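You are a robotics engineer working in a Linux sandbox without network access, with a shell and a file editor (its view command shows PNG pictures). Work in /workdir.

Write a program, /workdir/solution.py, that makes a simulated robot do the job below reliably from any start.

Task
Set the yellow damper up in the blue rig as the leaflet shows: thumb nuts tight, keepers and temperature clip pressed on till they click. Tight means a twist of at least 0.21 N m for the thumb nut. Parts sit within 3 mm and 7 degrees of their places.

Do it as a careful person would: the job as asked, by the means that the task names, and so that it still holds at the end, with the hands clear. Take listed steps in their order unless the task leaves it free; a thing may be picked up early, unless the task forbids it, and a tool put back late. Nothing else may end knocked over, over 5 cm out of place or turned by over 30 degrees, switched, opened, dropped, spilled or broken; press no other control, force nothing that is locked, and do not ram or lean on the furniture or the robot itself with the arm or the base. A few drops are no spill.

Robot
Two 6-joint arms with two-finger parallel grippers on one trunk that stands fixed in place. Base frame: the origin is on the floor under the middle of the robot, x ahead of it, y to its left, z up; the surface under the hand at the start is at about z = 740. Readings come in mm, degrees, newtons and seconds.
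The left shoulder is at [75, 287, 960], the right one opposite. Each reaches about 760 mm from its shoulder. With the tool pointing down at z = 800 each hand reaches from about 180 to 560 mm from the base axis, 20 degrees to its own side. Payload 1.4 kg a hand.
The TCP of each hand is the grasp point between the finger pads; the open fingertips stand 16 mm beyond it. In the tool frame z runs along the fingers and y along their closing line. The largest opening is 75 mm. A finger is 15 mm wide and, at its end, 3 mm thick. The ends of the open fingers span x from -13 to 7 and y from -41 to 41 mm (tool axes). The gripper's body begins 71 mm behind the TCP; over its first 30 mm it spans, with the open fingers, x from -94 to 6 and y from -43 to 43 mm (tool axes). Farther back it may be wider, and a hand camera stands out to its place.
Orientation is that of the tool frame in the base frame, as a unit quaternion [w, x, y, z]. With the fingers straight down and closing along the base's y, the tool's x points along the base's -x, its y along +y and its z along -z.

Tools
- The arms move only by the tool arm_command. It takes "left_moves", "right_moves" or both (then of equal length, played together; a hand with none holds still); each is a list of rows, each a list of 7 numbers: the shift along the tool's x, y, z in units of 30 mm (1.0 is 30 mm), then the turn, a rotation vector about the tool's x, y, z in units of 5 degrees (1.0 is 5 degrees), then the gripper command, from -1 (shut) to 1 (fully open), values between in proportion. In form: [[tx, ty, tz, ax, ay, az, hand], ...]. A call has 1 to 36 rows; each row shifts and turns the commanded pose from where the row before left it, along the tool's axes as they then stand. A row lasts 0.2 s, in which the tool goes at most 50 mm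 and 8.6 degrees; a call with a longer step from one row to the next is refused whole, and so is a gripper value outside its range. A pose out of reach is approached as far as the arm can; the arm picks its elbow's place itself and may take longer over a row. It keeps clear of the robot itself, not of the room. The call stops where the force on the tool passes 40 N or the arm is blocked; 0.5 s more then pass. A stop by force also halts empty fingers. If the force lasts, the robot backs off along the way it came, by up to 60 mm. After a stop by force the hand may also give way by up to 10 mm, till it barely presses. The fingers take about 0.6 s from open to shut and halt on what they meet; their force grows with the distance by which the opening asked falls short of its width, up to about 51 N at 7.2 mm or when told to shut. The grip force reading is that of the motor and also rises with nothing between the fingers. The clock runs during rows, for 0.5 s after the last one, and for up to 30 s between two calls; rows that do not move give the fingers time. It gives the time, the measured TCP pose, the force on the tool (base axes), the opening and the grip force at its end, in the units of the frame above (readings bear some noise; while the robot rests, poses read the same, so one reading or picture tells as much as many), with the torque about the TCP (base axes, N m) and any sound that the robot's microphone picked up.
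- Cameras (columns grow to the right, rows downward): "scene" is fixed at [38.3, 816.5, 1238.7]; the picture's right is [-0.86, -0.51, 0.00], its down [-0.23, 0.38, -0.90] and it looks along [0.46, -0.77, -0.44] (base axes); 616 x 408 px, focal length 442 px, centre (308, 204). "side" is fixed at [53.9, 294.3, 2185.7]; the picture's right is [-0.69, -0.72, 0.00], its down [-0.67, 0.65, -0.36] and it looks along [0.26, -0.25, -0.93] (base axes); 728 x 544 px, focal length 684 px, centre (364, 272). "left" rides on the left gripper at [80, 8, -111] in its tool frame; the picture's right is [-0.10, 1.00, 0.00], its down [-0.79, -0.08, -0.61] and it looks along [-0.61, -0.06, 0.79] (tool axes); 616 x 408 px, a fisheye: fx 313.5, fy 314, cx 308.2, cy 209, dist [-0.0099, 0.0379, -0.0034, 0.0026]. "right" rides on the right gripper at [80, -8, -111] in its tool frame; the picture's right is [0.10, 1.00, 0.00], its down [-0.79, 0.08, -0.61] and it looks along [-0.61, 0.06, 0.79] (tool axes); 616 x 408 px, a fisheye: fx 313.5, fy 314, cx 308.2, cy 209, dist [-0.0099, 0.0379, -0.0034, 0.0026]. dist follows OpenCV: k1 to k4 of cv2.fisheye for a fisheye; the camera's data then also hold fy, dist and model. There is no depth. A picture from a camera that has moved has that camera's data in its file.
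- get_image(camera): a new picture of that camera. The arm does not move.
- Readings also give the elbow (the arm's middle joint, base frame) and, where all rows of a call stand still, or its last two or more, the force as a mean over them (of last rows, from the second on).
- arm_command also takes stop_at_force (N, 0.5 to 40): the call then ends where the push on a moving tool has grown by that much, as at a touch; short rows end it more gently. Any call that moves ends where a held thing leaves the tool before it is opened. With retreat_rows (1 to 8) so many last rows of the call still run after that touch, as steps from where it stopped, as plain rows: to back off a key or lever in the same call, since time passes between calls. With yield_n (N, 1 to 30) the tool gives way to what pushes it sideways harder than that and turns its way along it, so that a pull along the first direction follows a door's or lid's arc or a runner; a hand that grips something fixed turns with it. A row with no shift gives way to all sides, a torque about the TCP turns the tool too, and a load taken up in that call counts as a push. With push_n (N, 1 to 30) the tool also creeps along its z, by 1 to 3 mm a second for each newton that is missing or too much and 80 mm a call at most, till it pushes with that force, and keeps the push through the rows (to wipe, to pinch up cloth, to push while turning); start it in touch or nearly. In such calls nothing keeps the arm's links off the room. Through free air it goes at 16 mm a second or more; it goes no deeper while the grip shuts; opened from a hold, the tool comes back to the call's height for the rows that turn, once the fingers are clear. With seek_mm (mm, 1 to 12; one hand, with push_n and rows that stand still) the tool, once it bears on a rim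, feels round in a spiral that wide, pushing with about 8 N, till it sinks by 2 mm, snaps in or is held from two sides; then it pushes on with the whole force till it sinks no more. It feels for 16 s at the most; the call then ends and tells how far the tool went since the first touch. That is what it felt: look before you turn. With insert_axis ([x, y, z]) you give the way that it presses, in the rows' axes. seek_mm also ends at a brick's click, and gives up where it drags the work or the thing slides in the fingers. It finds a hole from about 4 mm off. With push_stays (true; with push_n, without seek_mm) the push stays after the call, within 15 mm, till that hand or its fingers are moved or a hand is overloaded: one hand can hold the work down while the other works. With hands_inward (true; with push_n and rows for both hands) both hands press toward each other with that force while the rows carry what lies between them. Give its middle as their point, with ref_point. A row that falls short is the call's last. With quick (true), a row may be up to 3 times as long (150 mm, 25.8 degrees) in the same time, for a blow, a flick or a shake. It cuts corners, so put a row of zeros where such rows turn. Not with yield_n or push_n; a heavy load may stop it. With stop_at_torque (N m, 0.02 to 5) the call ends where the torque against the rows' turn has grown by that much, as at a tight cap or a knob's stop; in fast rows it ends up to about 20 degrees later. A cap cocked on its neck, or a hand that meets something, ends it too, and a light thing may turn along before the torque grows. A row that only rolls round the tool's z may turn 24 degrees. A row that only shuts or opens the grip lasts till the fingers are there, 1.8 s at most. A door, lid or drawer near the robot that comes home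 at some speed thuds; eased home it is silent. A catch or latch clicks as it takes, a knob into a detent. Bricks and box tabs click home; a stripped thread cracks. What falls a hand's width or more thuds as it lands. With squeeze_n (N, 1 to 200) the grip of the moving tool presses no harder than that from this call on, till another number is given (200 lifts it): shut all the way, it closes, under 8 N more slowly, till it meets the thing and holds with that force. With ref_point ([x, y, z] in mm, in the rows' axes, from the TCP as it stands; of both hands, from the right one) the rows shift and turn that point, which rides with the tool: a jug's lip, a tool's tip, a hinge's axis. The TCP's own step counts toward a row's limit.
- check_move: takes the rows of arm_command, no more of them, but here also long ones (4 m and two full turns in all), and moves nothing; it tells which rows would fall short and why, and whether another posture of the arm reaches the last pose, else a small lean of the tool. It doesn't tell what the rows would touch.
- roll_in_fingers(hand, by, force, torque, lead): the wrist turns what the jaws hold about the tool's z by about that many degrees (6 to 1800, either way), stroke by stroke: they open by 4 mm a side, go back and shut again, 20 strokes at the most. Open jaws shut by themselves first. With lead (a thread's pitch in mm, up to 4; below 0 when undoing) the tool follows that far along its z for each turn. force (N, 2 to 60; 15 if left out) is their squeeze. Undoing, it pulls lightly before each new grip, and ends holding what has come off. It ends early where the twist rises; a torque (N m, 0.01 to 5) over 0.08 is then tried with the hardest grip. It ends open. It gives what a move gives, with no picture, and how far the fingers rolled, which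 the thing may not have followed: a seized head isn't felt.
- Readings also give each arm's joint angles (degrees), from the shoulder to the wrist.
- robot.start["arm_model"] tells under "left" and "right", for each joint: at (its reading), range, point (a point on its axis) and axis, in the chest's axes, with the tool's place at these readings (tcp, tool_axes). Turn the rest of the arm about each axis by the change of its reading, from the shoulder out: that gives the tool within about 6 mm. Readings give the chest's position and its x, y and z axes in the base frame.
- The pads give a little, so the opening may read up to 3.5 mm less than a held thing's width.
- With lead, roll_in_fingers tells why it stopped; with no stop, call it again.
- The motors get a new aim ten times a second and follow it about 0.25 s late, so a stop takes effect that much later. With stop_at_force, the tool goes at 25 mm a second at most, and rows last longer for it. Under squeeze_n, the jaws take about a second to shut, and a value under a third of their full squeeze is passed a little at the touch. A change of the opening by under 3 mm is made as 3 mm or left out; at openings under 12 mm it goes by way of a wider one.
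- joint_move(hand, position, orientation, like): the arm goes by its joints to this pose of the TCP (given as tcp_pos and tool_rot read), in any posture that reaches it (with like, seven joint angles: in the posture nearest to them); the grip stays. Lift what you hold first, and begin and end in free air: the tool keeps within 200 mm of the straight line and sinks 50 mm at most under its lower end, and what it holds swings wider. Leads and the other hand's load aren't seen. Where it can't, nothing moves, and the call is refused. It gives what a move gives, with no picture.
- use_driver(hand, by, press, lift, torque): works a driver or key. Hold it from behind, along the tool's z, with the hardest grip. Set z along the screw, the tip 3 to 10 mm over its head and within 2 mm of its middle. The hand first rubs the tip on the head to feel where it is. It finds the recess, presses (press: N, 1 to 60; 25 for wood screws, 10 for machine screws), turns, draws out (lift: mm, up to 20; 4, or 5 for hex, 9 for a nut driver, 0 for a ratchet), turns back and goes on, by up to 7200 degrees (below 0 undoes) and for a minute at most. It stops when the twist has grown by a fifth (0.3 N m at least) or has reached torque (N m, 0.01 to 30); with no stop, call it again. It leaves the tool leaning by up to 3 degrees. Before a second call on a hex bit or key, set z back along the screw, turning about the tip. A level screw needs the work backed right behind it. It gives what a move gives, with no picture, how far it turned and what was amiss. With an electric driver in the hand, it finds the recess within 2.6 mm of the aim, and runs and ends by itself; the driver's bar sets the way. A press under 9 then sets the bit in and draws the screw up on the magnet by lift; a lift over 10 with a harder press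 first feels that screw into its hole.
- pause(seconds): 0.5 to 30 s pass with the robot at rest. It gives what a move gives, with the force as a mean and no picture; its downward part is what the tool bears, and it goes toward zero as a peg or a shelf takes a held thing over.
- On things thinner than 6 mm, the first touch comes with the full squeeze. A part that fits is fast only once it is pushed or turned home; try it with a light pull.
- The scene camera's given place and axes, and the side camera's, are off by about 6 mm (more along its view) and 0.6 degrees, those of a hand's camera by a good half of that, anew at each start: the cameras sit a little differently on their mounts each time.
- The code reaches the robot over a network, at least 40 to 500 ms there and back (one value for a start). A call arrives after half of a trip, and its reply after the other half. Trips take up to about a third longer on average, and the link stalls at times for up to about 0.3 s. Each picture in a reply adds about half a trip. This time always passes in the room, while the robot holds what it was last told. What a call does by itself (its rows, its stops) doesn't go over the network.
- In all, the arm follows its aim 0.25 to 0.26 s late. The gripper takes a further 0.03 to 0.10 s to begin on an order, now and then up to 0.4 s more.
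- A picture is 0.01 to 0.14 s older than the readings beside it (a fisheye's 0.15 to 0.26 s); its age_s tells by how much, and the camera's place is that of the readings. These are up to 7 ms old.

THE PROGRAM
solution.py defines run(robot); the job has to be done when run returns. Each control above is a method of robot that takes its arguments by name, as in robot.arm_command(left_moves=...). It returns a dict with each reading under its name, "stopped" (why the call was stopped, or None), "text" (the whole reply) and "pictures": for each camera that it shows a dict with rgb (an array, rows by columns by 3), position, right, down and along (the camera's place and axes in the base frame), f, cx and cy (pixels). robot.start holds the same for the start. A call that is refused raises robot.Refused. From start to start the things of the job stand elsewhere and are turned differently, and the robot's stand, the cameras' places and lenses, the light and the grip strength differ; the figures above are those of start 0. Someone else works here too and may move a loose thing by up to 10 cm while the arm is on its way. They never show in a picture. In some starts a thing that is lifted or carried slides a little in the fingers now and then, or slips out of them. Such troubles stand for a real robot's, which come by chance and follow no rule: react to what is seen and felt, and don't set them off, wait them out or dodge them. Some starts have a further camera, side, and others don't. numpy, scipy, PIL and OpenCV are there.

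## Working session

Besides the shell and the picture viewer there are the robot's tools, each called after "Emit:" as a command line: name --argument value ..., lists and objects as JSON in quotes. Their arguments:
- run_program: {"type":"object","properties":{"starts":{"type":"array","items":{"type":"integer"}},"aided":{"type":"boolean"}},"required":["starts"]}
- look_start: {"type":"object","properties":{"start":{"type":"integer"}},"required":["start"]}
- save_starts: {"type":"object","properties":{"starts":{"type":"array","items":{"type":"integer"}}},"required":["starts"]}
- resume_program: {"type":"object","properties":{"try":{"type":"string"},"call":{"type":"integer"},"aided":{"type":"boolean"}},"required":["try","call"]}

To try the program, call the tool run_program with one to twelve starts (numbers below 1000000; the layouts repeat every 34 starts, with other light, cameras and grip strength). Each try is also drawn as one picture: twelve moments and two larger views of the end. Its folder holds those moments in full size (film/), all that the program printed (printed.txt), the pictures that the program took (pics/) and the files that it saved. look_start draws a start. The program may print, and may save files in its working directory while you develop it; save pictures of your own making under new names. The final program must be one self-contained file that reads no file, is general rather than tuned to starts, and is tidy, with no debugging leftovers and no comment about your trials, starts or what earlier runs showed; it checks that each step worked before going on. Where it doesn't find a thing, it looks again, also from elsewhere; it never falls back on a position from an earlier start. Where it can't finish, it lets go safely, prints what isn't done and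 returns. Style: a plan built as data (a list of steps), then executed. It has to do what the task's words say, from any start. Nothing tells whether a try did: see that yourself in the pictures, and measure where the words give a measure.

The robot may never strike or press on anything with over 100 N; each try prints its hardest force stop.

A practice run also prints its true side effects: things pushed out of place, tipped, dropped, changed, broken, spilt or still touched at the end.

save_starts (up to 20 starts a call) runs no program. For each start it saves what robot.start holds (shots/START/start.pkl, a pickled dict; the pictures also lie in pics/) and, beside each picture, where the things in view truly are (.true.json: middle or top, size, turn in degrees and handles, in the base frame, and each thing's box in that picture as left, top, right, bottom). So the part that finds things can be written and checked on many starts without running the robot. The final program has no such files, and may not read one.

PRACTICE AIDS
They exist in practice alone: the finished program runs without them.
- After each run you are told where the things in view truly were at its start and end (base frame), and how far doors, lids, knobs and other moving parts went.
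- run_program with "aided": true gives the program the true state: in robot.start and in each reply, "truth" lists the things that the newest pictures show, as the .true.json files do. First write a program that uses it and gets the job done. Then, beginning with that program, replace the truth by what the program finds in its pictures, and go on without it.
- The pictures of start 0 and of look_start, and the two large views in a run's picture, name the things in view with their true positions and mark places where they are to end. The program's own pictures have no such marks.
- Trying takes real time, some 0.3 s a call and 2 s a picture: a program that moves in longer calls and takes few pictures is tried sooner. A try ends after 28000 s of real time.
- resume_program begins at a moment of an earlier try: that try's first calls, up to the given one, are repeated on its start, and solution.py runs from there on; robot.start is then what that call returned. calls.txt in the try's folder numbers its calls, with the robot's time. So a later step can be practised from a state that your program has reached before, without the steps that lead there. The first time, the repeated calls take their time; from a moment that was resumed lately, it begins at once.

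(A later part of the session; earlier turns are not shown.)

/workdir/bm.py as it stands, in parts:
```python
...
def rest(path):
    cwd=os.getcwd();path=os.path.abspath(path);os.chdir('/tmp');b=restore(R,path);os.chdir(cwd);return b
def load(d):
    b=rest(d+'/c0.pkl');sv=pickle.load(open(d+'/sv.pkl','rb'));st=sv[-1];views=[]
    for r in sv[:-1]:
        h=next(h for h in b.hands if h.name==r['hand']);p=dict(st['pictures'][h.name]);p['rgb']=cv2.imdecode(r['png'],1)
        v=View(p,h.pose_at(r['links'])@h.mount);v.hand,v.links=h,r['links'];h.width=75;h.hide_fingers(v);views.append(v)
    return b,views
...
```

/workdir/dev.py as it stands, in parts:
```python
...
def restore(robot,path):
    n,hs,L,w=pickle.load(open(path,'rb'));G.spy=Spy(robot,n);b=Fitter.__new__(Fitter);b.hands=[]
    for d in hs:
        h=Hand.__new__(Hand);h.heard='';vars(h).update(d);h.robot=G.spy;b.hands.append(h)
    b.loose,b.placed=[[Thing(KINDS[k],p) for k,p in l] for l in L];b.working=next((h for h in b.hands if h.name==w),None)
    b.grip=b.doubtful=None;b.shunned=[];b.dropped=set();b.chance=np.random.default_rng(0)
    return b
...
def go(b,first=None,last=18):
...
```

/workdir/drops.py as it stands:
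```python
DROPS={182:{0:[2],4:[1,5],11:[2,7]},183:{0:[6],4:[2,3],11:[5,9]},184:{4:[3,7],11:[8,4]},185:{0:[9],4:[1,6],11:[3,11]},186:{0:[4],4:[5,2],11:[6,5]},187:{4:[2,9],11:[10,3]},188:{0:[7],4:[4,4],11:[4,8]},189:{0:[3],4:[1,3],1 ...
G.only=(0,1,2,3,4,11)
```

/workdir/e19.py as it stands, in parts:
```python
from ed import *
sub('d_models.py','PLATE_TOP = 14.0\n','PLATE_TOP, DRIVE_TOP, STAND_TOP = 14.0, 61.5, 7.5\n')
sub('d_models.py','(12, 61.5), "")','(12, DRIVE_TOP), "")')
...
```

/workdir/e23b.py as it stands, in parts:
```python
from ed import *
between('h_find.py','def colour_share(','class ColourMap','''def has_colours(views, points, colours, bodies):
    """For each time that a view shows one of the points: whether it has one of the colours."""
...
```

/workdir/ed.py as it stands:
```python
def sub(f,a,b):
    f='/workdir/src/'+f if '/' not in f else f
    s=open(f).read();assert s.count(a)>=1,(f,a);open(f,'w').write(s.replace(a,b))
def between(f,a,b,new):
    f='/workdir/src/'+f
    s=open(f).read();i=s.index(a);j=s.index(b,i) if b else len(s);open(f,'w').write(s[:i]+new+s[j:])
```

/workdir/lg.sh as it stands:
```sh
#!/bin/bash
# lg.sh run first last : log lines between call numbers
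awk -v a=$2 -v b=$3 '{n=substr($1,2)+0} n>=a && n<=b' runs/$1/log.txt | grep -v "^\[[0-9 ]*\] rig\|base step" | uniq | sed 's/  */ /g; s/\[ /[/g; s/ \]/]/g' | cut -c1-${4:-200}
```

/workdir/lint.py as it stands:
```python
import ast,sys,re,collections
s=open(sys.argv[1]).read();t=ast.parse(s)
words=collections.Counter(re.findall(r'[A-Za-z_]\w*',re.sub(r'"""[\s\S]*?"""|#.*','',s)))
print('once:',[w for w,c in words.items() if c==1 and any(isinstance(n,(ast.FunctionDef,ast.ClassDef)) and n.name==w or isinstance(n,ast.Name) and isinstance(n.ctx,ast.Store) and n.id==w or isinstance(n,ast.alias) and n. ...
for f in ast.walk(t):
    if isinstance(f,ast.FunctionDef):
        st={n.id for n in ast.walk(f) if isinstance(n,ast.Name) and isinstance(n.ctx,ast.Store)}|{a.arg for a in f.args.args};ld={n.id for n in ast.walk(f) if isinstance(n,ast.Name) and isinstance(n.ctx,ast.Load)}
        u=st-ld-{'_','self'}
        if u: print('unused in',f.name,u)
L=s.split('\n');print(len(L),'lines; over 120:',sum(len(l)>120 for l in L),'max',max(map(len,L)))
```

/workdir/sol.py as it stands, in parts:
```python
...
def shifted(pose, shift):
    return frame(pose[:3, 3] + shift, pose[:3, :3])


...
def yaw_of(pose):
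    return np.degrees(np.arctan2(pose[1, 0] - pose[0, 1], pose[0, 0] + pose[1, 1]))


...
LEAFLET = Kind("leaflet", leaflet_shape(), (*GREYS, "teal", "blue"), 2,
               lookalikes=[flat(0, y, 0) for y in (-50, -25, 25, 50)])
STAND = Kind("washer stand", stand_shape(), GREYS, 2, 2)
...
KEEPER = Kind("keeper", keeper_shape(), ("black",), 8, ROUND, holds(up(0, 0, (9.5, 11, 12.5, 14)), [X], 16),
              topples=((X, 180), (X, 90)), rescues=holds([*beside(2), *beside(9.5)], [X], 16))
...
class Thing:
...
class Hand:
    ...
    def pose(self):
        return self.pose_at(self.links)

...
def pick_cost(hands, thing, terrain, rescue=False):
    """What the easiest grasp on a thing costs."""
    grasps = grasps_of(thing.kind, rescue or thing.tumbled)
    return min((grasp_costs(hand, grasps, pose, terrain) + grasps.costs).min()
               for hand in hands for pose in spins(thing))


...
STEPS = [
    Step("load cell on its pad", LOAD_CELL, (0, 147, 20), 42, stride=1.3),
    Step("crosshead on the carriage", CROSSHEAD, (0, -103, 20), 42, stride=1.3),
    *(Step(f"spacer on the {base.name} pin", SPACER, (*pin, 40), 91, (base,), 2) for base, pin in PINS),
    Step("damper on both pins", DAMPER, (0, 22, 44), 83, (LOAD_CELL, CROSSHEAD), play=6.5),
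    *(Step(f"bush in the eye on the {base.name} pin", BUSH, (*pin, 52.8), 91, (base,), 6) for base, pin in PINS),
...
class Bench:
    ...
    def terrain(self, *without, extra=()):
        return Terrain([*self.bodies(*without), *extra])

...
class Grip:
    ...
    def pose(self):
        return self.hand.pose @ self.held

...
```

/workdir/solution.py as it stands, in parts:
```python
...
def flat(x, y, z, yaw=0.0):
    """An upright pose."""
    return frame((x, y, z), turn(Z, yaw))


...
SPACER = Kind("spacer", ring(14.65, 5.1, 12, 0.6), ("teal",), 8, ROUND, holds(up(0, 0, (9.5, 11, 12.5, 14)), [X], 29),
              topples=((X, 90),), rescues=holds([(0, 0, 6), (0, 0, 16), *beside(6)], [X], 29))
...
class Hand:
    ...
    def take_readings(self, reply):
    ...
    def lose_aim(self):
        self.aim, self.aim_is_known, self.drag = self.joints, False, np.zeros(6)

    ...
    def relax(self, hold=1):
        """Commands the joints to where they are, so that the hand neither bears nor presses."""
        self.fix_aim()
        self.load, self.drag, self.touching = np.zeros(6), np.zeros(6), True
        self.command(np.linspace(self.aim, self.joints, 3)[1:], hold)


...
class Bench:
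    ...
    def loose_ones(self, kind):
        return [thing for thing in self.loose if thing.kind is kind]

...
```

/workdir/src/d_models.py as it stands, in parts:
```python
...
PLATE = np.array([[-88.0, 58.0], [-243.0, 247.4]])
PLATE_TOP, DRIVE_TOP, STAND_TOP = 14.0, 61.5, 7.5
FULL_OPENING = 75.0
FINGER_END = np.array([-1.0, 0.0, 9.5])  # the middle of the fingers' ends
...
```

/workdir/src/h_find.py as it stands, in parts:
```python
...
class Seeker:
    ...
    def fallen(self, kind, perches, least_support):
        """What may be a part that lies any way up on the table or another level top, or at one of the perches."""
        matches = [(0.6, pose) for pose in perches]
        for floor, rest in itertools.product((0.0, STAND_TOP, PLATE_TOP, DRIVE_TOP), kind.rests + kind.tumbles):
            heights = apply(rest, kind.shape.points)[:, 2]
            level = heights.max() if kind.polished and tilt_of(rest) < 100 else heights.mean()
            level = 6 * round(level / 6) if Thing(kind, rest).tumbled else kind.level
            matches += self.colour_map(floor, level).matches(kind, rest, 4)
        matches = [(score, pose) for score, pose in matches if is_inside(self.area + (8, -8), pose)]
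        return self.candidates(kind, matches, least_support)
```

```bash
cd /workdir && cmp solution.py sol_051.py && cmp solution.py runs/051_start170/solution.py && echo "solution.py is the checked release"; diff -rq src src_bak12; ls -la --time-style=full-iso runs/052_start189/log.txt runs/052_start182/solution.py runs/051_start170/solution.py runs/051_start180/printed.txt; ./lg.sh 052_start189 235 260; ./lg.sh 052_start189 500 522
```

```text
solution.py is the checked release
-rw-r--r-- 1 agent agent 121938 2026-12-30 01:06:28.027549329 +0000 runs/051_start170/solution.py
-rw-r--r-- 1 agent agent    953 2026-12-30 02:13:46.446445339 +0000 runs/051_start180/printed.txt
-rw-r--r-- 1 agent agent 131347 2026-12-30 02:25:49.556772619 +0000 runs/052_start182/solution.py
-rw-r--r-- 1 agent agent  84815 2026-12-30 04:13:48.799020828 +0000 runs/052_start189/log.txt
[235 524] after step [0.59 0.39 0.45 0.03 0.22 0.58] sup 0.70 n 307 [0.7, 0.7, 0.69, 0.32, 0.31, 0.32, 0.26, 0.23, 0.2]
[235 524] there 0.70 0.09 0.96
[235 524] STEP 0 ok cpu 79.97 [([515.0, 306.0, 795.0], -89.0, 0, [760.0, 831.0])]
[235 524] checkpoint c1
[235 524] == crosshead on the carriage right 4.71 56.00 True 0.00 pitch 30.00 at [0. -4. 14.] [-42.37 -407.16 -0.]
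[242 554] pick look step [1.56 0.97 -1.36 -0. 0. -0.08] sup 0.67 n 328 0.00
[247 564] shut 55.80 56.00 [0.73 -0.45 0.33 0.34 0. 0.3]
[252 576] held step [-0.08 0.73 -0.67 0.01 -0.24 -0.11] sup 0.76 n 234
[254 582] SETBACK stopped in row 1 (right hand): the held thing left the tool; the commanded pose is now the measured one
[507 1219] closer [-4.69 -76.92 27.19] 0.00 3
[507 1219] candidate crosshead [-12.81 -84.47 27.19] 0.00 -105.43 0.41 0.17
[507 1219] candidate crosshead [-12.71 -84.39 27.19] 0.00 -106.06 0.41 0.17
[507 1219] candidate crosshead [-12.62 -83.75 27.19] 0.00 -107.80 0.41 0.16
[507 1219] candidate crosshead [-12.04 -81.69 27.19] 0.00 -115.08 0.41 0.13
[507 1219] candidate crosshead [-7.06 -71.18 42.] 90.00 89.72 0.48 0.14
[507 1219] candidate crosshead [-19.51 -71.24 42.] 90.00 -35.35 0.44 0.09
[507 1219] candidate crosshead [-8.66 -77.51 42.] 90.00 -89.50 0.41 0.16
[507 1219] candidate crosshead [-10.93 -74.02 42.] 90.00 107.92 0.39 0.10
[507 1219] candidate crosshead [-10.15 -65.69 42.] 90.00 61.04 0.50 0.09
[507 1219] candidate crosshead [-8.94 -71.17 42.] 90.00 -91.98 0.48 0.12
[507 1219] candidate crosshead [0.73 -67.04 42.] 90.00 -111.68 0.38 0.10
[507 1219] candidate crosshead [-26.96 -66.52 42.] 90.00 -177.48 0.38 0.10
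[507 1219] candidate crosshead [-6.66 -70.53 42.66] 90.00 178.51 0.51 0.14
[507 1219] candidate crosshead [-5.36 -65.91 42.66] 90.00 -55.39 0.45 0.13
[507 1219] candidate crosshead [-26.81 -69.5 42.66] 90.00 91.98 0.45 0.11
[507 1219] candidate crosshead [-7.08 -77.38 42.66] 90.00 -3.45 0.42 0.17
[507 1219] candidate crosshead [-6.99 -69.82 44.34] 90.00 -1.46 0.51 0.15
[507 1219] candidate crosshead [-6.19 -62.56 44.34] 90.00 130.68 0.45 0.12
[507 1219] candidate crosshead [-28.45 -71.38 44.34] 90.00 -97.07 0.45 0.09
[507 1219] candidate crosshead [-6.79 -77.31 44.34] 90.00 177.28 0.42 0.17
[507 1219] candidate crosshead [-11.24 -68.98 41.19] 126.00 -48.06 0.43 0.11
[507 1219] candidate crosshead [-7.12 -71.45 41.19] 126.00 175.70 0.43 0.16
[507 1219] candidate crosshead [-5.7 -71.47 41.19] 126.00 10.03 0.42 0.10
[507 1219] candidate crosshead [-12.66 -62.55 41.19] 126.00 123.80 0.41 0.07
[507 1219] made out [(array([-7.46, -80.07, 46.67]), 104, 0.28, 0.66), (array([-7.26, -76.03, 42.91]), 93, 0.24, 0.71), (array([-10.73, -89.69, 32.92]), 1, 0.36, 0.79), (array([-10.73, -89.7 , 32.95])
[507 1219] again crosshead [(array([-10.73, -89.7 , 32.95]), 1)] [([506.0, 37.0, 795.0], -93.0, 0, [760.0, 831.0])]
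[507 1219] == crosshead on the carriage left 6.14 9.60 True 0.00 pitch 24.80 at [0. 0. 36.] [2.44 -90.45 19.61]
[511 1251] pick look step [1.08 -0.13 0.12 -0. 0. 0.11] sup 0.39 n 331 0.09
[519 1269] SETBACK stopped in row 4 (left hand): the arm was blocked (hand on something outside); the commanded pose is now the measured one
```

```bash
cd /workdir && python - <<'E'
from ed import *
sub('d_models.py','PLATE_TOP, DRIVE_TOP, STAND_TOP = 14.0, 61.5, 7.5\n','''PLATE_TOP, DRIVE_TOP, STAND_TOP, BLOCK_TOP = 14.0, 61.5, 7.5, 40.0
FLOORS = (0.0, STAND_TOP, PLATE_TOP, BLOCK_TOP, DRIVE_TOP)  # the level tops on which a dropped part can lie
''')
sub('h_find.py','itertools.product((0.0, STAND_TOP, PLATE_TOP, DRIVE_TOP), kind.rests + kind.tumbles)','itertools.product(FLOORS, kind.rests + kind.tumbles)')
E
python mk.py release sol_053.py && python lint.py sol_053.py && diff sol_051.py sol_053.py; python mk.py log && cat >> solution.py <<'E'

def run(robot):
    b=restore(robot,'/workdir/runs/052_start186/c3.pkl')
    for h in b.hands:
        h.links=None;h.take_readings(robot.start);h.lose_aim()
    b.working=b.hands[1];b.working.opening=40;b.working.relax()
    t=b.loose_ones(SPACER)[0];t.pose=flat(-40,-110,90);t.handled=True;b.doubtful=t
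    go(b,3,4)
E
```

```text
once: ['numpy', '__post_init__', 'run']
2377 lines; over 120: 0 max 120
351c351,352
< PLATE_TOP, DRIVE_TOP, STAND_TOP = 14.0, 61.5, 7.5
---
> PLATE_TOP, DRIVE_TOP, STAND_TOP, BLOCK_TOP = 14.0, 61.5, 7.5, 40.0
> FLOORS = (0.0, STAND_TOP, PLATE_TOP, BLOCK_TOP, DRIVE_TOP)  # the level tops on which a dropped part can lie
1376c1377
<         for floor, rest in itertools.product((0.0, STAND_TOP, PLATE_TOP, DRIVE_TOP), kind.rests + kind.tumbles):
---
>         for floor, rest in itertools.product(FLOORS, kind.rests + kind.tumbles):
```

Emit:
resume_program --try "052_start186" --call 289 --aided true

```text
start 186: the program ran to its end; ended at 741 s after 63 calls; force stops 0; side effects: none; picture: runs/053_start186/film.png
truly, at the start (base frame, mm): load cell middle [612.0, 429.0, 775.0], turned 172.0 degrees; crosshead block middle [545.0, -318.0, 775.0], turned -11.0 degrees; test damper middle [242.0, 81.0, 758.0], turned -105.0 degrees; eye spacer middle [238.0, 261.0, 746.0], turned -176.0 degrees; eye bush middle [508.0, 423.0, 753.0], turned 67.0 degrees; eye washer middle [351.0, 377.0, 760.0], turned -75.0 degrees; load weight middle [443.0, -429.0, 747.0], turned -94.0 degrees; eye spacer middle [314.0, -118.0, 746.0], turned 72.0 degrees; eye bush middle [542.0, -189.0, 753.0], turned 79.0 degrees; eye washer middle [366.0, 319.0, 760.0], turned -75.0 degrees; load weight middle [432.0, -325.0, 747.0], turned -65.0 degrees; stroke sensor middle [341.0, 49.0, 748.0], turned -91.0 degrees; load saddle middle [295.0, -406.0, 762.0], turned -37.0 degrees; thumb nut middle [471.0, 352.0, 748.0], turned -39.0 degrees; sensor keeper middle [224.0, 342.0, 747.0], turned 93.0 degrees; thumb nut middle [250.0,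 -241.0, 748.0], turned 58.0 degrees
truly, at the end (base frame, mm): load cell middle [465.0, 206.0, 795.0], turned -91.0 degrees; crosshead block middle [464.0, -88.0, 795.0], turned -89.0 degrees; test damper middle [242.0, 81.0, 758.0], turned -105.0 degrees; eye spacer middle [465.0, 176.0, 786.0], turned -165.0 degrees; eye bush middle [508.0, 423.0, 753.0], turned 67.0 degrees; eye washer middle [351.0, 377.0, 760.0], turned -75.0 degrees; load weight middle [443.0, -429.0, 747.0], turned -94.0 degrees; eye spacer middle [464.0, -75.0, 786.0], turned 99.0 degrees; eye bush middle [542.0, -189.0, 753.0], turned 79.0 degrees; eye washer middle [366.0, 319.0, 760.0], turned -75.0 degrees; load weight middle [432.0, -325.0, 747.0], turned -65.0 degrees; stroke sensor middle [341.0, 49.0, 748.0], turned -91.0 degrees; load saddle middle [295.0, -406.0, 762.0], turned -37.0 degrees; thumb nut middle [471.0, 352.0, 748.0], turned -39.0 degrees; sensor keeper middle [224.0, 342.0, 747.0], turned 93.0 degrees; thumb nut middle [250.0, -241.0, 748.0], turned 58.0 degrees
```

```bash
cd /workdir && python mk.py release && cmp solution.py sol_053.py && python lint.py solution.py && rm -rf src_bak13 && cp -r src src_bak13; grep -n "SETBACK\|STEP\|again" runs/053_start186/log.txt | cut -c1-250; grep -n "note(\|truth\|open(\|pickle\|DROPS" solution.py; head -22 solution.py; tail -14 solution.py
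```

```text
once: ['numpy', '__post_init__', 'run']
2377 lines; over 120: 0 max 120
23:[315 686] again spacer [(array([-21.53, -98.72,  47.05]), 0)] [([465.0, 176.0, 786.0], -165.0, 0, [780.0, 792.0]), ([444.0, -71.0, 786.0], 59.0, 0, [780.0, 792.0])]
39:[340 740] STEP 3 ok cpu 24.88 [([465.0, 176.0, 786.0], -165.0, 0, [780.0, 792.0]), ([464.0, -75.0, 786.0], 99.0, 0, [780.0, 792.0])]
import contextlib
import copy
import functools
import itertools
from dataclasses import dataclass, field

import cv2
import numpy as np
from scipy import ndimage
from scipy.optimize import least_squares
from scipy.spatial.transform import Rotation

# ---------------------------------------------------------------- geometry (mm, degrees)

X, Y, Z = np.eye(3)


def turn(axis, degrees):
    """Rotation matrix about a unit axis."""
    return cv2.Rodrigues(np.radians(degrees) * np.asarray(axis, float))[0]


                return


def run(robot):
    fitter, to_do = Fitter(robot), list(STEPS)
    try:
        fitter.survey()
        while to_do and fitter.carry_out(to_do[0]):
            print("done:", to_do.pop(0).label)
    except (Setback, robot.Refused) as trouble:
        print("gave up:", trouble)
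    fitter.stand_down((to_do or STEPS)[0])
    for step in to_do:
        print("NOT done:", step.label)
```

Emit:
run_program --starts '[194,195]'

```text
start 194: the program ran to its end; ended at 2707 s after 1294 calls; force stops 0; side effects: none; picture: runs/054_start194/film.png
truly, at the start (base frame, mm): load cell middle [295.0, 498.0, 775.0], turned 72.0 degrees; crosshead block middle [678.0, -283.0, 775.0], turned 0.0 degrees; test damper middle [269.0, 48.0, 758.0], turned 90.0 degrees; eye spacer middle [409.0, 105.0, 746.0], turned 159.0 degrees; eye bush middle [473.0, 403.0, 753.0], turned 97.0 degrees; eye washer middle [389.0, 454.0, 760.0], turned -93.0 degrees; load weight middle [271.0, -351.0, 747.0], turned -80.0 degrees; eye spacer middle [332.0, -183.0, 746.0], turned 102.0 degrees; eye bush middle [633.0, 4.0, 753.0], turned -10.0 degrees; eye washer middle [386.0, 394.0, 760.0], turned -93.0 degrees; load weight middle [423.0, -208.0, 747.0], turned 76.0 degrees; stroke sensor middle [339.0, 11.0, 748.0], turned -103.0 degrees; load saddle middle [633.0, -184.0, 762.0], turned 22.0 degrees; thumb nut middle [314.0, 346.0, 748.0], turned -123.0 degrees; sensor keeper middle [587.0, 323.0, 747.0], turned -26.0 degrees; thumb nut middle [452.0, -303.0, 748.0], turned 27.0 degrees
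truly, at the end (base frame, mm): load cell middle [514.0, 256.0, 795.0], turned -91.0 degrees; crosshead block middle [515.0, -37.0, 795.0], turned -90.0 degrees; test damper middle [514.0, 100.0, 802.0], turned -90.0 degrees; eye spacer middle [514.0, 225.0, 786.0], turned 147.0 degrees; eye bush middle [513.0, 225.0, 806.0], turned 1.0 degrees; eye washer middle [514.0, 225.0, 821.0], turned -154.0 degrees; load weight middle [515.0, 104.0, 853.0], turned 61.0 degrees; eye spacer middle [515.0, -25.0, 786.0], turned 76.0 degrees; eye bush middle [515.0, -25.0, 806.0], turned -31.0 degrees; eye washer middle [514.0, -25.0, 821.0], turned -82.0 degrees; load weight middle [515.0, 104.0, 839.0], turned 106.0 degrees; stroke sensor middle [449.0, 70.0, 778.0], turned -90.0 degrees; load saddle middle [515.0, 104.0, 842.0], turned 90.0 degrees; thumb nut middle [514.0, 225.0, 831.0], turned 177.0 degrees; sensor keeper middle [449.0, 170.0, 790.0], turned -134.0 degrees; thumb nut middle [515.0, -25.0, 831.0], turned 152.0 degrees
done: load cell on its pad
done: crosshead on the carriage
done: spacer on the load cell pin
done: spacer on the crosshead pin
done: damper on both pins
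done: bush in the eye on the load cell pin
done: bush in the eye on the crosshead pin
washer on the load cell pin: stopped in row 3 (left hand): the held thing left the tool; the commanded pose is now the measured one
done: washer on the load cell pin
done: washer on the crosshead pin
done: thumb nut tight on the load cell pin
done: thumb nut tight on the crosshead pin
done: sensor on its studs
keeper on the left stud: it isn't where it was
done: keeper on the left stud
done: keeper on the right stud
done: temperature clip on the green band
done: saddle on its posts
first weight on the saddle: stopped in row 7 (left hand): the arm was blocked; the commanded pose is now the measured one
done: first weight on the saddle
done: second weight on the saddle

start 195: the program ran to its end; ended at 6129 s after 2784 calls; force stops 0; side effects: none; picture: runs/054_start195/film.png
truly, at the start (base frame, mm): load cell middle [631.0, 474.0, 775.0], turned 145.0 degrees; crosshead block middle [688.0, -155.0, 775.0], turned -179.0 degrees; test damper middle [330.0, 27.0, 758.0], turned -88.0 degrees; eye spacer middle [335.0, 369.0, 746.0], turned -148.0 degrees; eye bush middle [600.0, 368.0, 753.0], turned 22.0 degrees; eye washer middle [496.0, 461.0, 760.0], turned -110.0 degrees; load weight middle [418.0, -178.0, 747.0], turned 51.0 degrees; eye spacer middle [430.0, -253.0, 746.0], turned 78.0 degrees; eye bush middle [344.0, -175.0, 753.0], turned -79.0 degrees; eye washer middle [476.0, 405.0, 760.0], turned -110.0 degrees; load weight middle [552.0, -342.0, 747.0], turned -115.0 degrees; stroke sensor middle [419.0, 168.0, 748.0], turned -93.0 degrees; load saddle middle [481.0, -446.0, 762.0], turned 135.0 degrees; thumb nut middle [374.0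, 497.0, 748.0], turned -80.0 degrees; sensor keeper middle [451.0, 337.0, 747.0], turned -88.0 degrees; thumb nut middle [528.0, -262.0, 748.0], turned -80.0 degrees
truly, at the end (base frame, mm): load cell middle [564.0, 256.0, 795.0], turned -91.0 degrees; crosshead block middle [565.0, -38.0, 795.0], turned -90.0 degrees; test damper middle [564.0, 100.0, 802.0], turned -90.0 degrees; eye spacer middle [563.0, 225.0, 786.0], turned 148.0 degrees; eye bush middle [564.0, 225.0, 806.0], turned -51.0 degrees; eye washer middle [563.0, 225.0, 821.0], turned -99.0 degrees; load weight middle [418.0, -178.0, 747.0], turned 51.0 degrees; eye spacer middle [564.0, -25.0, 786.0], turned 103.0 degrees; eye bush middle [564.0, -25.0, 806.0], turned -122.0 degrees; eye washer middle [565.0, -25.0, 821.0], turned -141.0 degrees; load weight middle [552.0, -342.0, 747.0], turned -115.0 degrees; stroke sensor middle [499.0, 69.0, 778.0], turned -90.0 degrees; load saddle middle [481.0, -446.0, 762.0], turned 135.0 degrees; thumb nut middle [564.0, 225.0, 831.0], turned -74.0 degrees; sensor keeper middle [499.0, 170.0, 790.0], turned -164.0 degrees; thumb nut middle [565.0, -25.0, 831.0], turned 40.0 degrees
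load cell on its pad: it isn't where it was
done: load cell on its pad
done: crosshead on the carriage
done: spacer on the load cell pin
done: spacer on the crosshead pin
done: damper on both pins
done: bush in the eye on the load cell pin
done: bush in the eye on the crosshead pin
done: washer on the load cell pin
washer on the crosshead pin: it isn't where it was
washer on the crosshead pin: it isn't where it was
washer on the crosshead pin: it isn't where it was
done: washer on the crosshead pin
done: thumb nut tight on the load cell pin
done: thumb nut tight on the crosshead pin
done: sensor on its studs
done: keeper on the left stud
keeper on the right stud: the fingers didn't shut on it as they should
keeper on the right stud: no hand could take it
keeper on the right stud: it is nowhere to be seen
keeper on the right stud: it is nowhere to be seen
keeper on the right stud: it is nowhere to be seen
keeper on the right stud: no hand could take it
keeper on the right stud: it is nowhere to be seen
keeper on the right stud: it is nowhere to be seen
keeper on the right stud: it is nowhere to be seen
keeper on the right stud: it is nowhere to be seen
NOT done: keeper on the right stud
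NOT done: temperature clip on the green band
NOT done: saddle on its posts
NOT done: first weight on the saddle
NOT done: second weight on the saddle
```

```bash
cd /workdir && ls runs/054_start195/film && python - <<'E'
import glob,json,numpy as np
d='runs/054_start195'
fs=sorted(glob.glob(d+'/pics/*.json'),key=lambda f:int(f.split('/')[-1].split('_')[0]))
print(len(fs))
for f in fs:
    n=int(f.split('/')[-1].split('_')[0])
    if 1000<n<1420:
        c=json.load(open(f));p=np.array(c['position']);a=np.array(c['along']);print(f.split('/')[-1][:-5],p.round().astype(int),(p+a*(750-p[2])/a[2])[:2].round().astype(int),end=' | ')
E
```

```text
00_0s.png
01_93s.png
02_289s.png
03_553s.png
04_940s.png
05_1428s.png
06_2163s.png
07_2820s.png
08_3477s.png
09_4061s.png
10_5002s.png
11_6129s.png
532
1005_left [336 335 875] [512 339] | 1014_left [471 270 923] [525  64] | 1017_left [471 267 909] [521  74] | 1028_left [471 271 910] [520  76] | 1039_left [471 270 912] [521  75] | 1053_left [474 269 928] [520  65] | 1059_right [513 -71 822] [808   2] | 1083_right [ 417 -171  899] [762  -9] | 1087_right [ 570 -234  868] [1261  189] | 1091_right [519 -74 843] [-2149 -1583] | 1095_right [379  25 928] [969 116] | 1099_right [410 -11 928] [958  31] | 1103_right [ 464 -132  934] [838 273] | 1107_right [395  95 871] [-8218  4377] | 1111_right [364  56 840] [-2153   480] | 1115_right [358   3 841] [-2409  -255] | 1119_right [362  58 844] [-2600   562] | 1124_right [ 344 -401  969] [ 411 -363] | 1128_right [ 558 -449  984] [ 554 -341] | 1132_right [ 541 -436  866] [1244 -339] | 1136_right [ 545 -172  865] [1427 -202] | 1140_right [ 537 -173  967] [ 593 -292] | 1144_right [ 355 -200  964] [ 434 -237] | 1148_right [366  -2 971] [449 -38] | 1152_right [387  28 920] [702  -3] | 1156_right [523 -98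 892] [1437  382] | 1162_left [526 163 858] [1225  212] | 1166_left [543 199 984] [508  96] | 1170_left [379 182 988] [397 111] | 1174_left [391 350 982] [416 334] | 1178_left [546 345 991] [556 283] | 1182_left [534 447 864] [968 246] | 1187_left [519 549 834] [6712 1360] | 1191_left [418 525 929] [723 593] | 1195_left [314 564 980] [426 596] | 1201_right [ 485 -222  930] [764 -27] | 1205_right [466 -80 927] [ 776 -213] | 1209_right [ 567 -307  908] [635  54] | 1213_right [ 511 -304  867] [ 614 -409] | 1217_right [ 489 -434  851] [ 689 -261] | 1221_right [ 562 -474  850] [ 574 -262] | 1227_left [569 308 912] [564 375] | 1231_left [500 242 878] [665 410] | 1235_left [575 218 882] [583 464] | 1243_right [464   8 970] [449  27] | 1247_right [534 -48 962] [418  46] | 1251_right [ 435 -111  976] [417 -41] | 1256_right [ 546 -135  962] [ 582 -169] | 1262_left [392  83 957] [772  -1] | 1266_left [329  63 964] [507  42] | 1272_right [ 526 -201  933] [621  97] | 1276_right [ 373 -108  872] [1209   85] | 1280_right [ 421 -196  877] [1024  373] | 1285_right [ 473 -116  985] [446 -48] | 1289_right [ 527 -264  895] [797  39] | 1293_right [ 580 -229  893] [749 423] | 1297_right [493  23 980] [439  61] | 1301_right [ 515 -204  935] [609  88] | 1305_right [ 407 -148  902] [828  80] | 1309_right [347 -56 840] [-2154    21] | 1313_right [520 -30 951] [ 585 -184] | 1317_right [ 513 -173  920] [600  94] | 1321_right [ 528 -109  988] [ 571 -145] | 1325_right [ 405 -189  900] [ 453 -228] | 1329_right [ 410 -109  892] [ 447 -271] | 1333_right [ 331 -146  872] [ 548 -230] | 1337_right [ 361 -352  965] [ 385 -486] | 1341_right [ 504 -441  967] [ 511 -492] | 1346_right [ 532 -371  869] [1547 -452] | 1350_right [ 558 -283  862] [1161   22] | 1354_right [ 542 -248  977] [ 550 -130] | 1358_right [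 372 -213  970] [ 406 -143] | 1362_right [355  -4 978] [331  72] | 1366_right [359 -10 864] [1216   70] | 1370_right [ 562 -158  850] [-1610 -2160] | 1376_left [596 291 827] [ 2226 -1220] | 1380_left [495 109 957] [598 265] | 1384_left [394 199 971] [426 228] | 1388_left [357 402 968] [363 449] | 1392_left [528 340 977] [531 431] | 1396_left [534 406 867] [1138  316] | 1400_left [535 554 834] [8552 1445] | 1404_left [393 514 925] [666 578] | 1408_left [322 524 978] [436 583] | 1415_right [ 567 -201  905] [689 201] | 1419_right [ 552 -209  913] [672 175] | 
```

View /workdir/runs/054_start195/film.png

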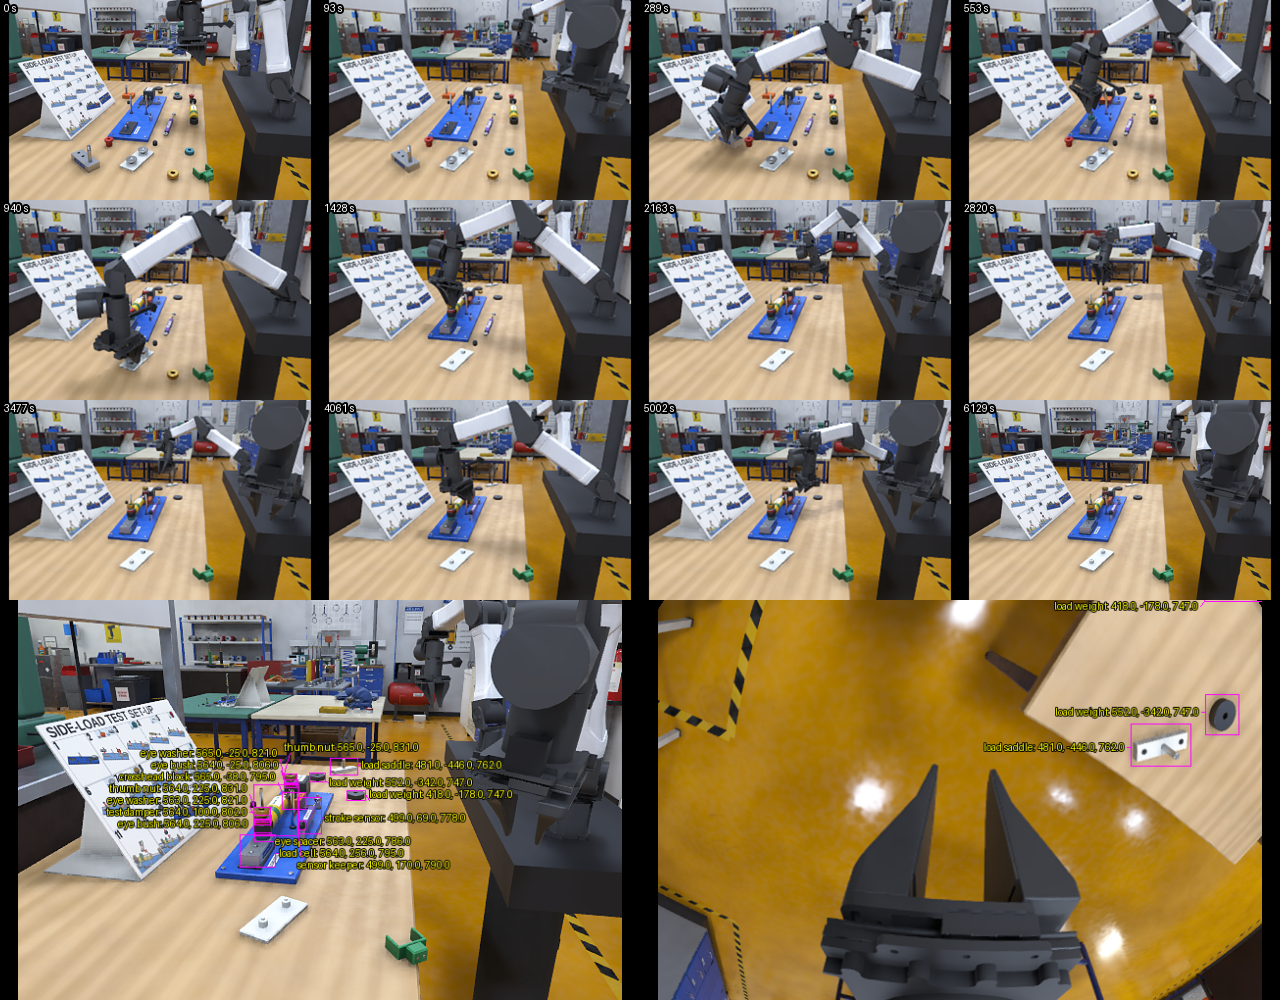

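```bash
cd /workdir && python - <<'E'
import cv2,numpy as np
d='runs/054_start195/pics/'
ns=['1053_left','1059_right','1083_right','1087_right','1099_right','1103_right','1140_right','1201_right','1209_right']
ims=[]
for n in ns:
    im=cv2.imread(d+n+'.png');cv2.putText(im,n,(5,25),0,0.8,(0,0,255),2);ims.append(im)
cv2.imwrite('v/a.png',np.vstack([np.hstack(ims[i:i+3]) for i in range(0,9,3)]))
E
sed -n '995,1035p' runs/054_start195/calls.txt | tr '\n' ';'; ls shots/25/pics; cat runs/054_start195/pics/1059_right.json
```

```text
995 2056.4 s arm_command;996 2058.2 s arm_command;997 2060.0 s arm_command;998 2061.8 s arm_command;999 2063.6 s arm_command;1000 2065.4 s arm_command;1001 2067.1 s arm_command;1002 2068.9 s arm_command;1003 2070.8 s arm_command;1004 2072.6 s arm_command;1005 2074.3 s arm_command;1006 2075.7 s arm_command;1007 2077.3 s arm_command;1008 2078.7 s arm_command;1009 2080.1 s arm_command;1010 2082.2 s arm_command;1011 2083.3 s joint_move;1012 2086.6 s arm_command;1013 2087.9 s pause;1014 2088.2 s get_image;1015 2089.4 s joint_move;1016 2092.6 s arm_command;1017 2093.8 s pause;1018 2094.1 s get_image;1019 2095.3 s joint_move;1020 2098.4 s arm_command;1021 2099.7 s pause;1022 2100.0 s get_image;1023 2101.2 s joint_move;1024 2104.4 s arm_command;1025 2105.7 s pause;1026 2106.1 s get_image;1027 2112.3 s joint_move;1028 2114.6 s arm_command;1029 2115.9 s pause;1030 2116.1 s get_image;1031 2117.2 s joint_move;1032 2120.9 s arm_command;1033 2122.2 s pause;1034 2122.4 s get_image;1035 2123.6 s joint_move;000_left.json
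000_left.png
000_left.true.json
000_right.json
000_right.png
000_right.true.json
000_scene.json
000_scene.png
000_scene.true.json
000_side.json
000_side.png
000_side.true.json
{"position": [512.9, -71.1, 822.3], "right": [-0.2613, 0.9608, -0.0928], "down": [0.2004, 0.1481, 0.9685], "along": [0.9442, 0.2345, -0.2312], "f": 313.5, "cx": 308.2, "cy": 209.0, "fy": 314.0, "dist": [-0.0099, 0.0379, -0.0034, 0.0026], "model": "fisheye", "age_s": 0.185}
```

View /workdir/v/a.png

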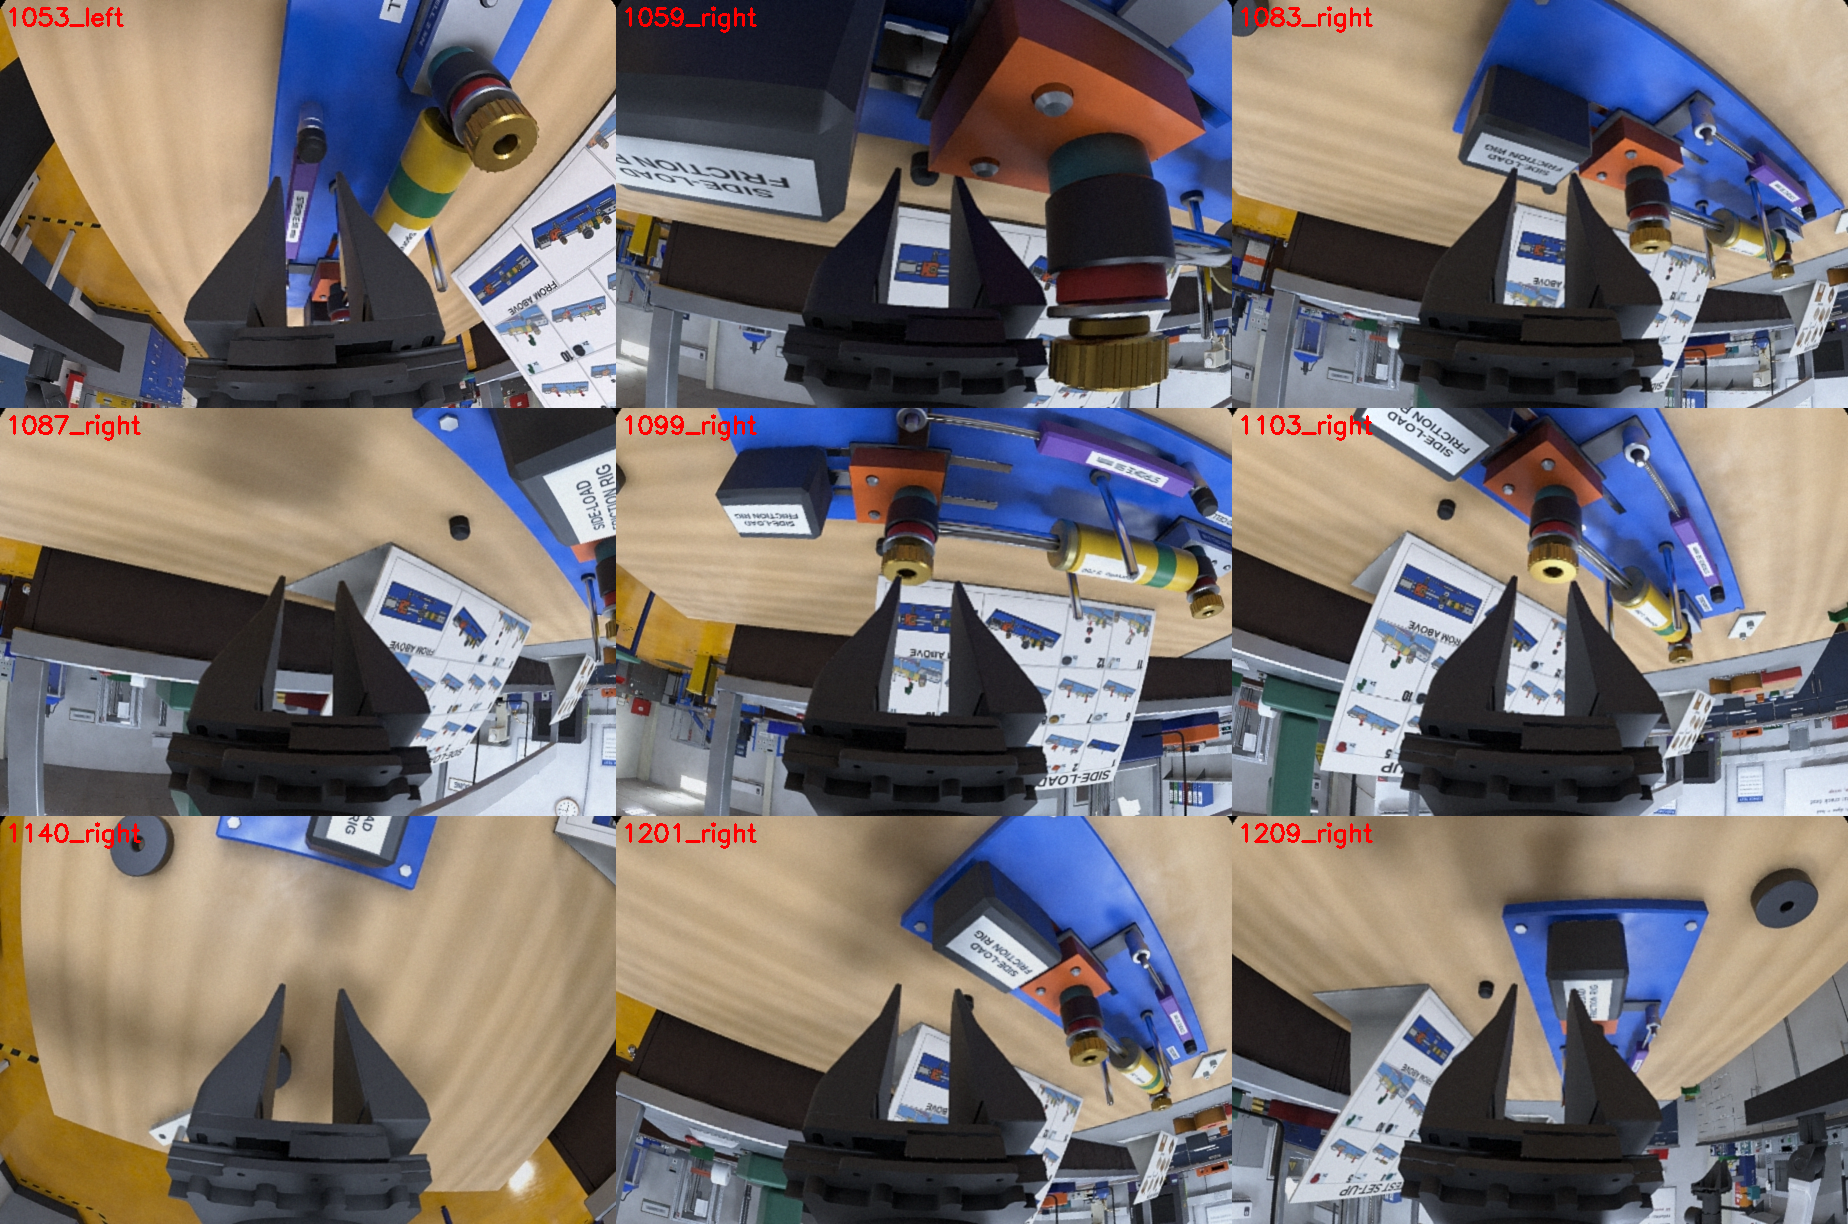

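```bash
cd /workdir; for f in runs/054_start194/solution.py runs/054_start194/printed.txt runs/054_start195/pics/1059_right.png runs/054_start195/printed.txt; do ls -la --time-style=full-iso $f | cut -c30-; done; ls -d runs/*_start{25,59,93,127,161} 2>/dev/null; grep -n "aside\|== keeper\|SETBACK\|shut 1[45]" runs/049_start127/log.txt | cut -c1-220; sed -n '1,1000p' runs/054_start195/calls.txt | tail -22 | tr '\n' ';'; grep -h "== \|aside" runs/04[369]_*/log.txt | awk '/==/{for(i=1;i<=NF;i++) if($i=="left"||$i=="right") if($(i+1)+0>0){c=$(i+1); for(j=i;j<=NF;j++) if($j=="pitch") p=$(j+1)}; if(p>34||c>12) print $4,$5,c,p}' | sort | uniq -c | sort -k5 -n | tail -50
```

```text
32 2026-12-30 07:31:12.880115028 +0000 runs/054_start194/solution.py
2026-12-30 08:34:15.823536727 +0000 runs/054_start194/printed.txt
10 1970-01-01 00:00:00.000000000 +0000 runs/054_start195/pics/1059_right.png
 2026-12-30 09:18:47.476179202 +0000 runs/054_start195/printed.txt
runs/039_start25
runs/043_start59
runs/049_start127
runs/050_start161
191:[526 951] aside keeper [  93.5  -130.47   -0.  ] [-160.  -80.    0.]
194:[548 996] shut 14.20 16 [-0.12 -1.07 -0.26 -0.49  0.02 -0.18]
286:[874 1638] shut 15.20 16 [-0.85  0.21 -0.59 -0.2   0.4   0.01]
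305:[934 1731] == keeper on the left stud left 5.55 16 True 0.00 pitch 20.00 at [ 0.  0. 14.] [-113.62  258.66   -0.  ]
307:[951 1766] shut 14.70 16 [ 0.24 -0.63 -0.27  0.1  -0.15  0.3 ]
322:[968 1790] == keeper on the right stud right 7.07 16 True 0.00 pitch 20.00 at [ 0.  0. 14.] [-160.61  -79.15    0.  ]
324:[983 1820] shut 14.30 16 [-0.6   0.83  0.96  0.27 -0.14  0.09]
979 2007.5 s arm_command;980 2010.2 s arm_command;981 2011.6 s arm_command;982 2013.0 s arm_command;983 2015.0 s arm_command;984 2016.2 s pause;985 2016.5 s get_image;986 2030.9 s joint_move;987 2038.4 s arm_command;988 2039.5 s joint_move;989 2047.7 s arm_command;990 2049.0 s pause;991 2049.2 s get_image;992 2051.1 s arm_command;993 2052.8 s arm_command;994 2054.6 s arm_command;995 2056.4 s arm_command;996 2058.2 s arm_command;997 2060.0 s arm_command;998 2061.8 s arm_command;999 2063.6 s arm_command;1000 2065.4 s arm_command;      1 load cell 26.19 45.00
      1 load cell 9.49 45.00
      1 saddle on 13.14 45.00
      1 saddle on 15.91 45.00
      1 saddle on 23.15 45.00
      1 saddle on 8.31 45.00
      1 second weight 11.87 45.00
      1 second weight 12.06 45.00
      1 second weight 7.04 45.00
      1 second weight 7.17 45.00
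      1 second weight 7.23 45.00
      1 temperature clip 30.65 45.00
      1 temperature clip 35.83 45.00
      1 temperature clip 36.20 45.00
      1 temperature clip 36.22 45.00
      1 temperature clip 36.35 45.00
      1 temperature clip 50.19 45.00
      1 thumb nut 10.30 45.00
      1 thumb nut 15.14 45.00
      1 thumb nut 8.88 45.00
      1 washer on 12.69 45.00
      1 bush in 10.90 50.00
      1 bush in 13.54 50.00
      1 bush in 20.57 50.00
      1 bush in 8.39 50.00
      1 crosshead on 11.52 50.00
      1 crosshead on 15.90 50.00
      1 crosshead on 29.03 50.00
      1 crosshead on 31.52 50.00
      1 first weight 16.32 50.00
      1 keeper on 22.07 50.00
      1 keeper on 26.27 50.00
      1 load cell 10.48 50.00
      1 saddle on 14.52 50.00
      1 saddle on 20.17 50.00
      1 saddle on 9.32 50.00
      1 spacer on 21.73 50.00
      1 temperature clip 28.54 50.00
      1 temperature clip 30.61 50.00
      1 temperature clip 36.69 50.00
      1 thumb nut 10.22 50.00
      1 washer on 12.75 50.00
      1 washer on 12.78 50.00
      1 washer on 13.28 50.00
      1 crosshead on 26.02 55.00
      1 washer on 22.99 55.00
      1 crosshead on 13.00 60.00
      1 crosshead on 16.64 60.00
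      1 saddle on 15.32 60.00
      1 saddle on 21.72 60.00
```

```bash
cd /workdir && cat > t_bf.py <<'E'
from bm import *
for run in ('049_start127','043_start59','050_start161'):
    b0=rest('runs/%s/c0.pkl'%run);k0=min(b0.loose_ones(KEEPER),key=lambda t:t.pose[1,3]);print(run,k0.pose[:3,3],[(t.pose[:2,3].round(),round(yaw_of(t.pose))) for t in b0.loose_ones(LEAFLET)])
    for dx,dy in ((0,0),(-2,0),(-3,-3),(2,2)):
        out=[]
        for i in (0,1,2,4,5,7,9,10,11,12,13):
            b0.placed=[Thing(s.kind,s.goal) for s in STEPS[:i]]
            t=Thing(KEEPER,shifted(k0.pose,(dx,dy,0)));keep=b0.loose;b0.loose=[x for x in keep if x.kind in(LEAFLET,STAND)]
            out.append('%d:%.1f'%(i,pick_cost(b0.hands,t,b0.terrain())));b0.loose=keep
        print(dx,dy,*out,flush=True)
E
timeout 100 python t_bf.py; grep -c aside runs/049_*/log.txt runs/046_*/log.txt | tr '\n' ' '; grep -n "STEP" runs/049_start127/log.txt | cut -c1-30 | sed -n 4,12p | tr '\n' ' '
```

```text
049_start127 [  93.5  -130.47   -0.  ] [(array([176.,  72.]), -2)]
0 0 0:27.7 1:27.7 2:27.7 4:27.7 5:27.7 7:27.7 9:1027.5 10:1027.5 11:1057.3 12:1057.3 13:1057.3
-2 0 0:27.4 1:27.4 2:49.5 4:49.5 5:49.5 7:49.5 9:49.5 10:49.5 11:1049.1 12:1049.1 13:1049.1
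-3 -3 0:27.2 1:27.2 2:34.3 4:34.3 5:34.3 7:34.3 9:35.1 10:35.1 11:1042.2 12:1042.2 13:1042.2
2 2 0:27.5 1:27.5 2:28.3 4:28.3 5:28.3 7:28.3 9:28.3 10:28.3 11:1057.4 12:1057.4 13:1057.4
043_start59 [  93.35 -130.43   -0.  ] [(array([176.,  71.]), -1)]
0 0 0:27.7 1:27.7 2:27.7 4:27.7 5:27.7 7:27.7 9:1027.5 10:1027.5 11:1057.5 12:1057.5 13:1057.5
-2 0 0:27.4 1:27.4 2:49.3 4:49.3 5:49.3 7:49.3 9:49.3 10:49.3 11:1049.3 12:1049.3 13:1049.3
-3 -3 0:27.2 1:27.2 2:34.5 4:34.5 5:34.5 7:34.5 9:35.2 10:35.2 11:1042.3 12:1042.3 13:1042.3
2 2 0:27.5 1:27.5 2:28.3 4:28.3 5:28.3 7:28.3 9:28.3 10:28.3 11:1057.7 12:1057.7 13:1057.7
050_start161 [  93.38 -130.53   -0.  ] [(array([176.,  72.]), -1)]
0 0 0:27.7 1:27.7 2:27.7 4:27.7 5:27.7 7:27.7 9:1027.5 10:1027.5 11:1057.7 12:1057.7 13:1057.7
-2 0 0:27.4 1:27.4 2:50.4 4:50.4 5:50.4 7:50.4 9:50.4 10:50.4 11:1049.4 12:1049.4 13:1049.4
-3 -3 0:27.2 1:27.2 2:27.2 4:27.2 5:27.2 7:34.7 9:35.4 10:35.4 11:1042.3 12:1042.3 13:1042.3
2 2 0:27.5 1:27.5 2:28.3 4:28.3 5:28.3 7:28.3 9:28.3 10:28.3 11:1057.9 12:1057.9 13:1057.9
runs/049_start119/log.txt:0 runs/049_start120/log.txt:1 runs/049_start121/log.txt:1 runs/049_start122/log.txt:0 runs/049_start123/log.txt:0 runs/049_start124/log.txt:1 runs/049_start126/log.txt:1 runs/049_start127/log.txt:1 runs/049_start130/log.txt:0 runs/049_start131/log.txt:0 runs/049_start149/log.txt:0 runs/049_start151/log.txt:1 runs/046_start68/log.txt:0 runs/046_start74/log.txt:0 runs/046_start75/log.txt:0 runs/046_start77/log.txt:0 runs/046_start81/log.txt:0 runs/046_start82/log.txt:0 runs/046_start85/log.txt:0 runs/046_start91/log.txt:0 runs/046_start94/log.txt:0 runs/046_start95/log.txt:0 runs/046_start98/log.txt:0 runs/046_start99/log.txt:0 85:[296 526] STEP 3 ok cpu 4.8 111:[351 619] STEP 4 ok cpu 5. 139:[407 723] STEP 5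 ok cpu 5. 172:[479 872] STEP 6 ok cpu 6. 189:[526 951] STEP 7 ok cpu 3. 212:[592 1066] STEP 8 ok cpu 5 245:[720 1337] STEP 9 ok cpu 3 282:[861 1615] STEP 10 ok cpu  303:[934 1731] STEP 11 ok cpu  
```

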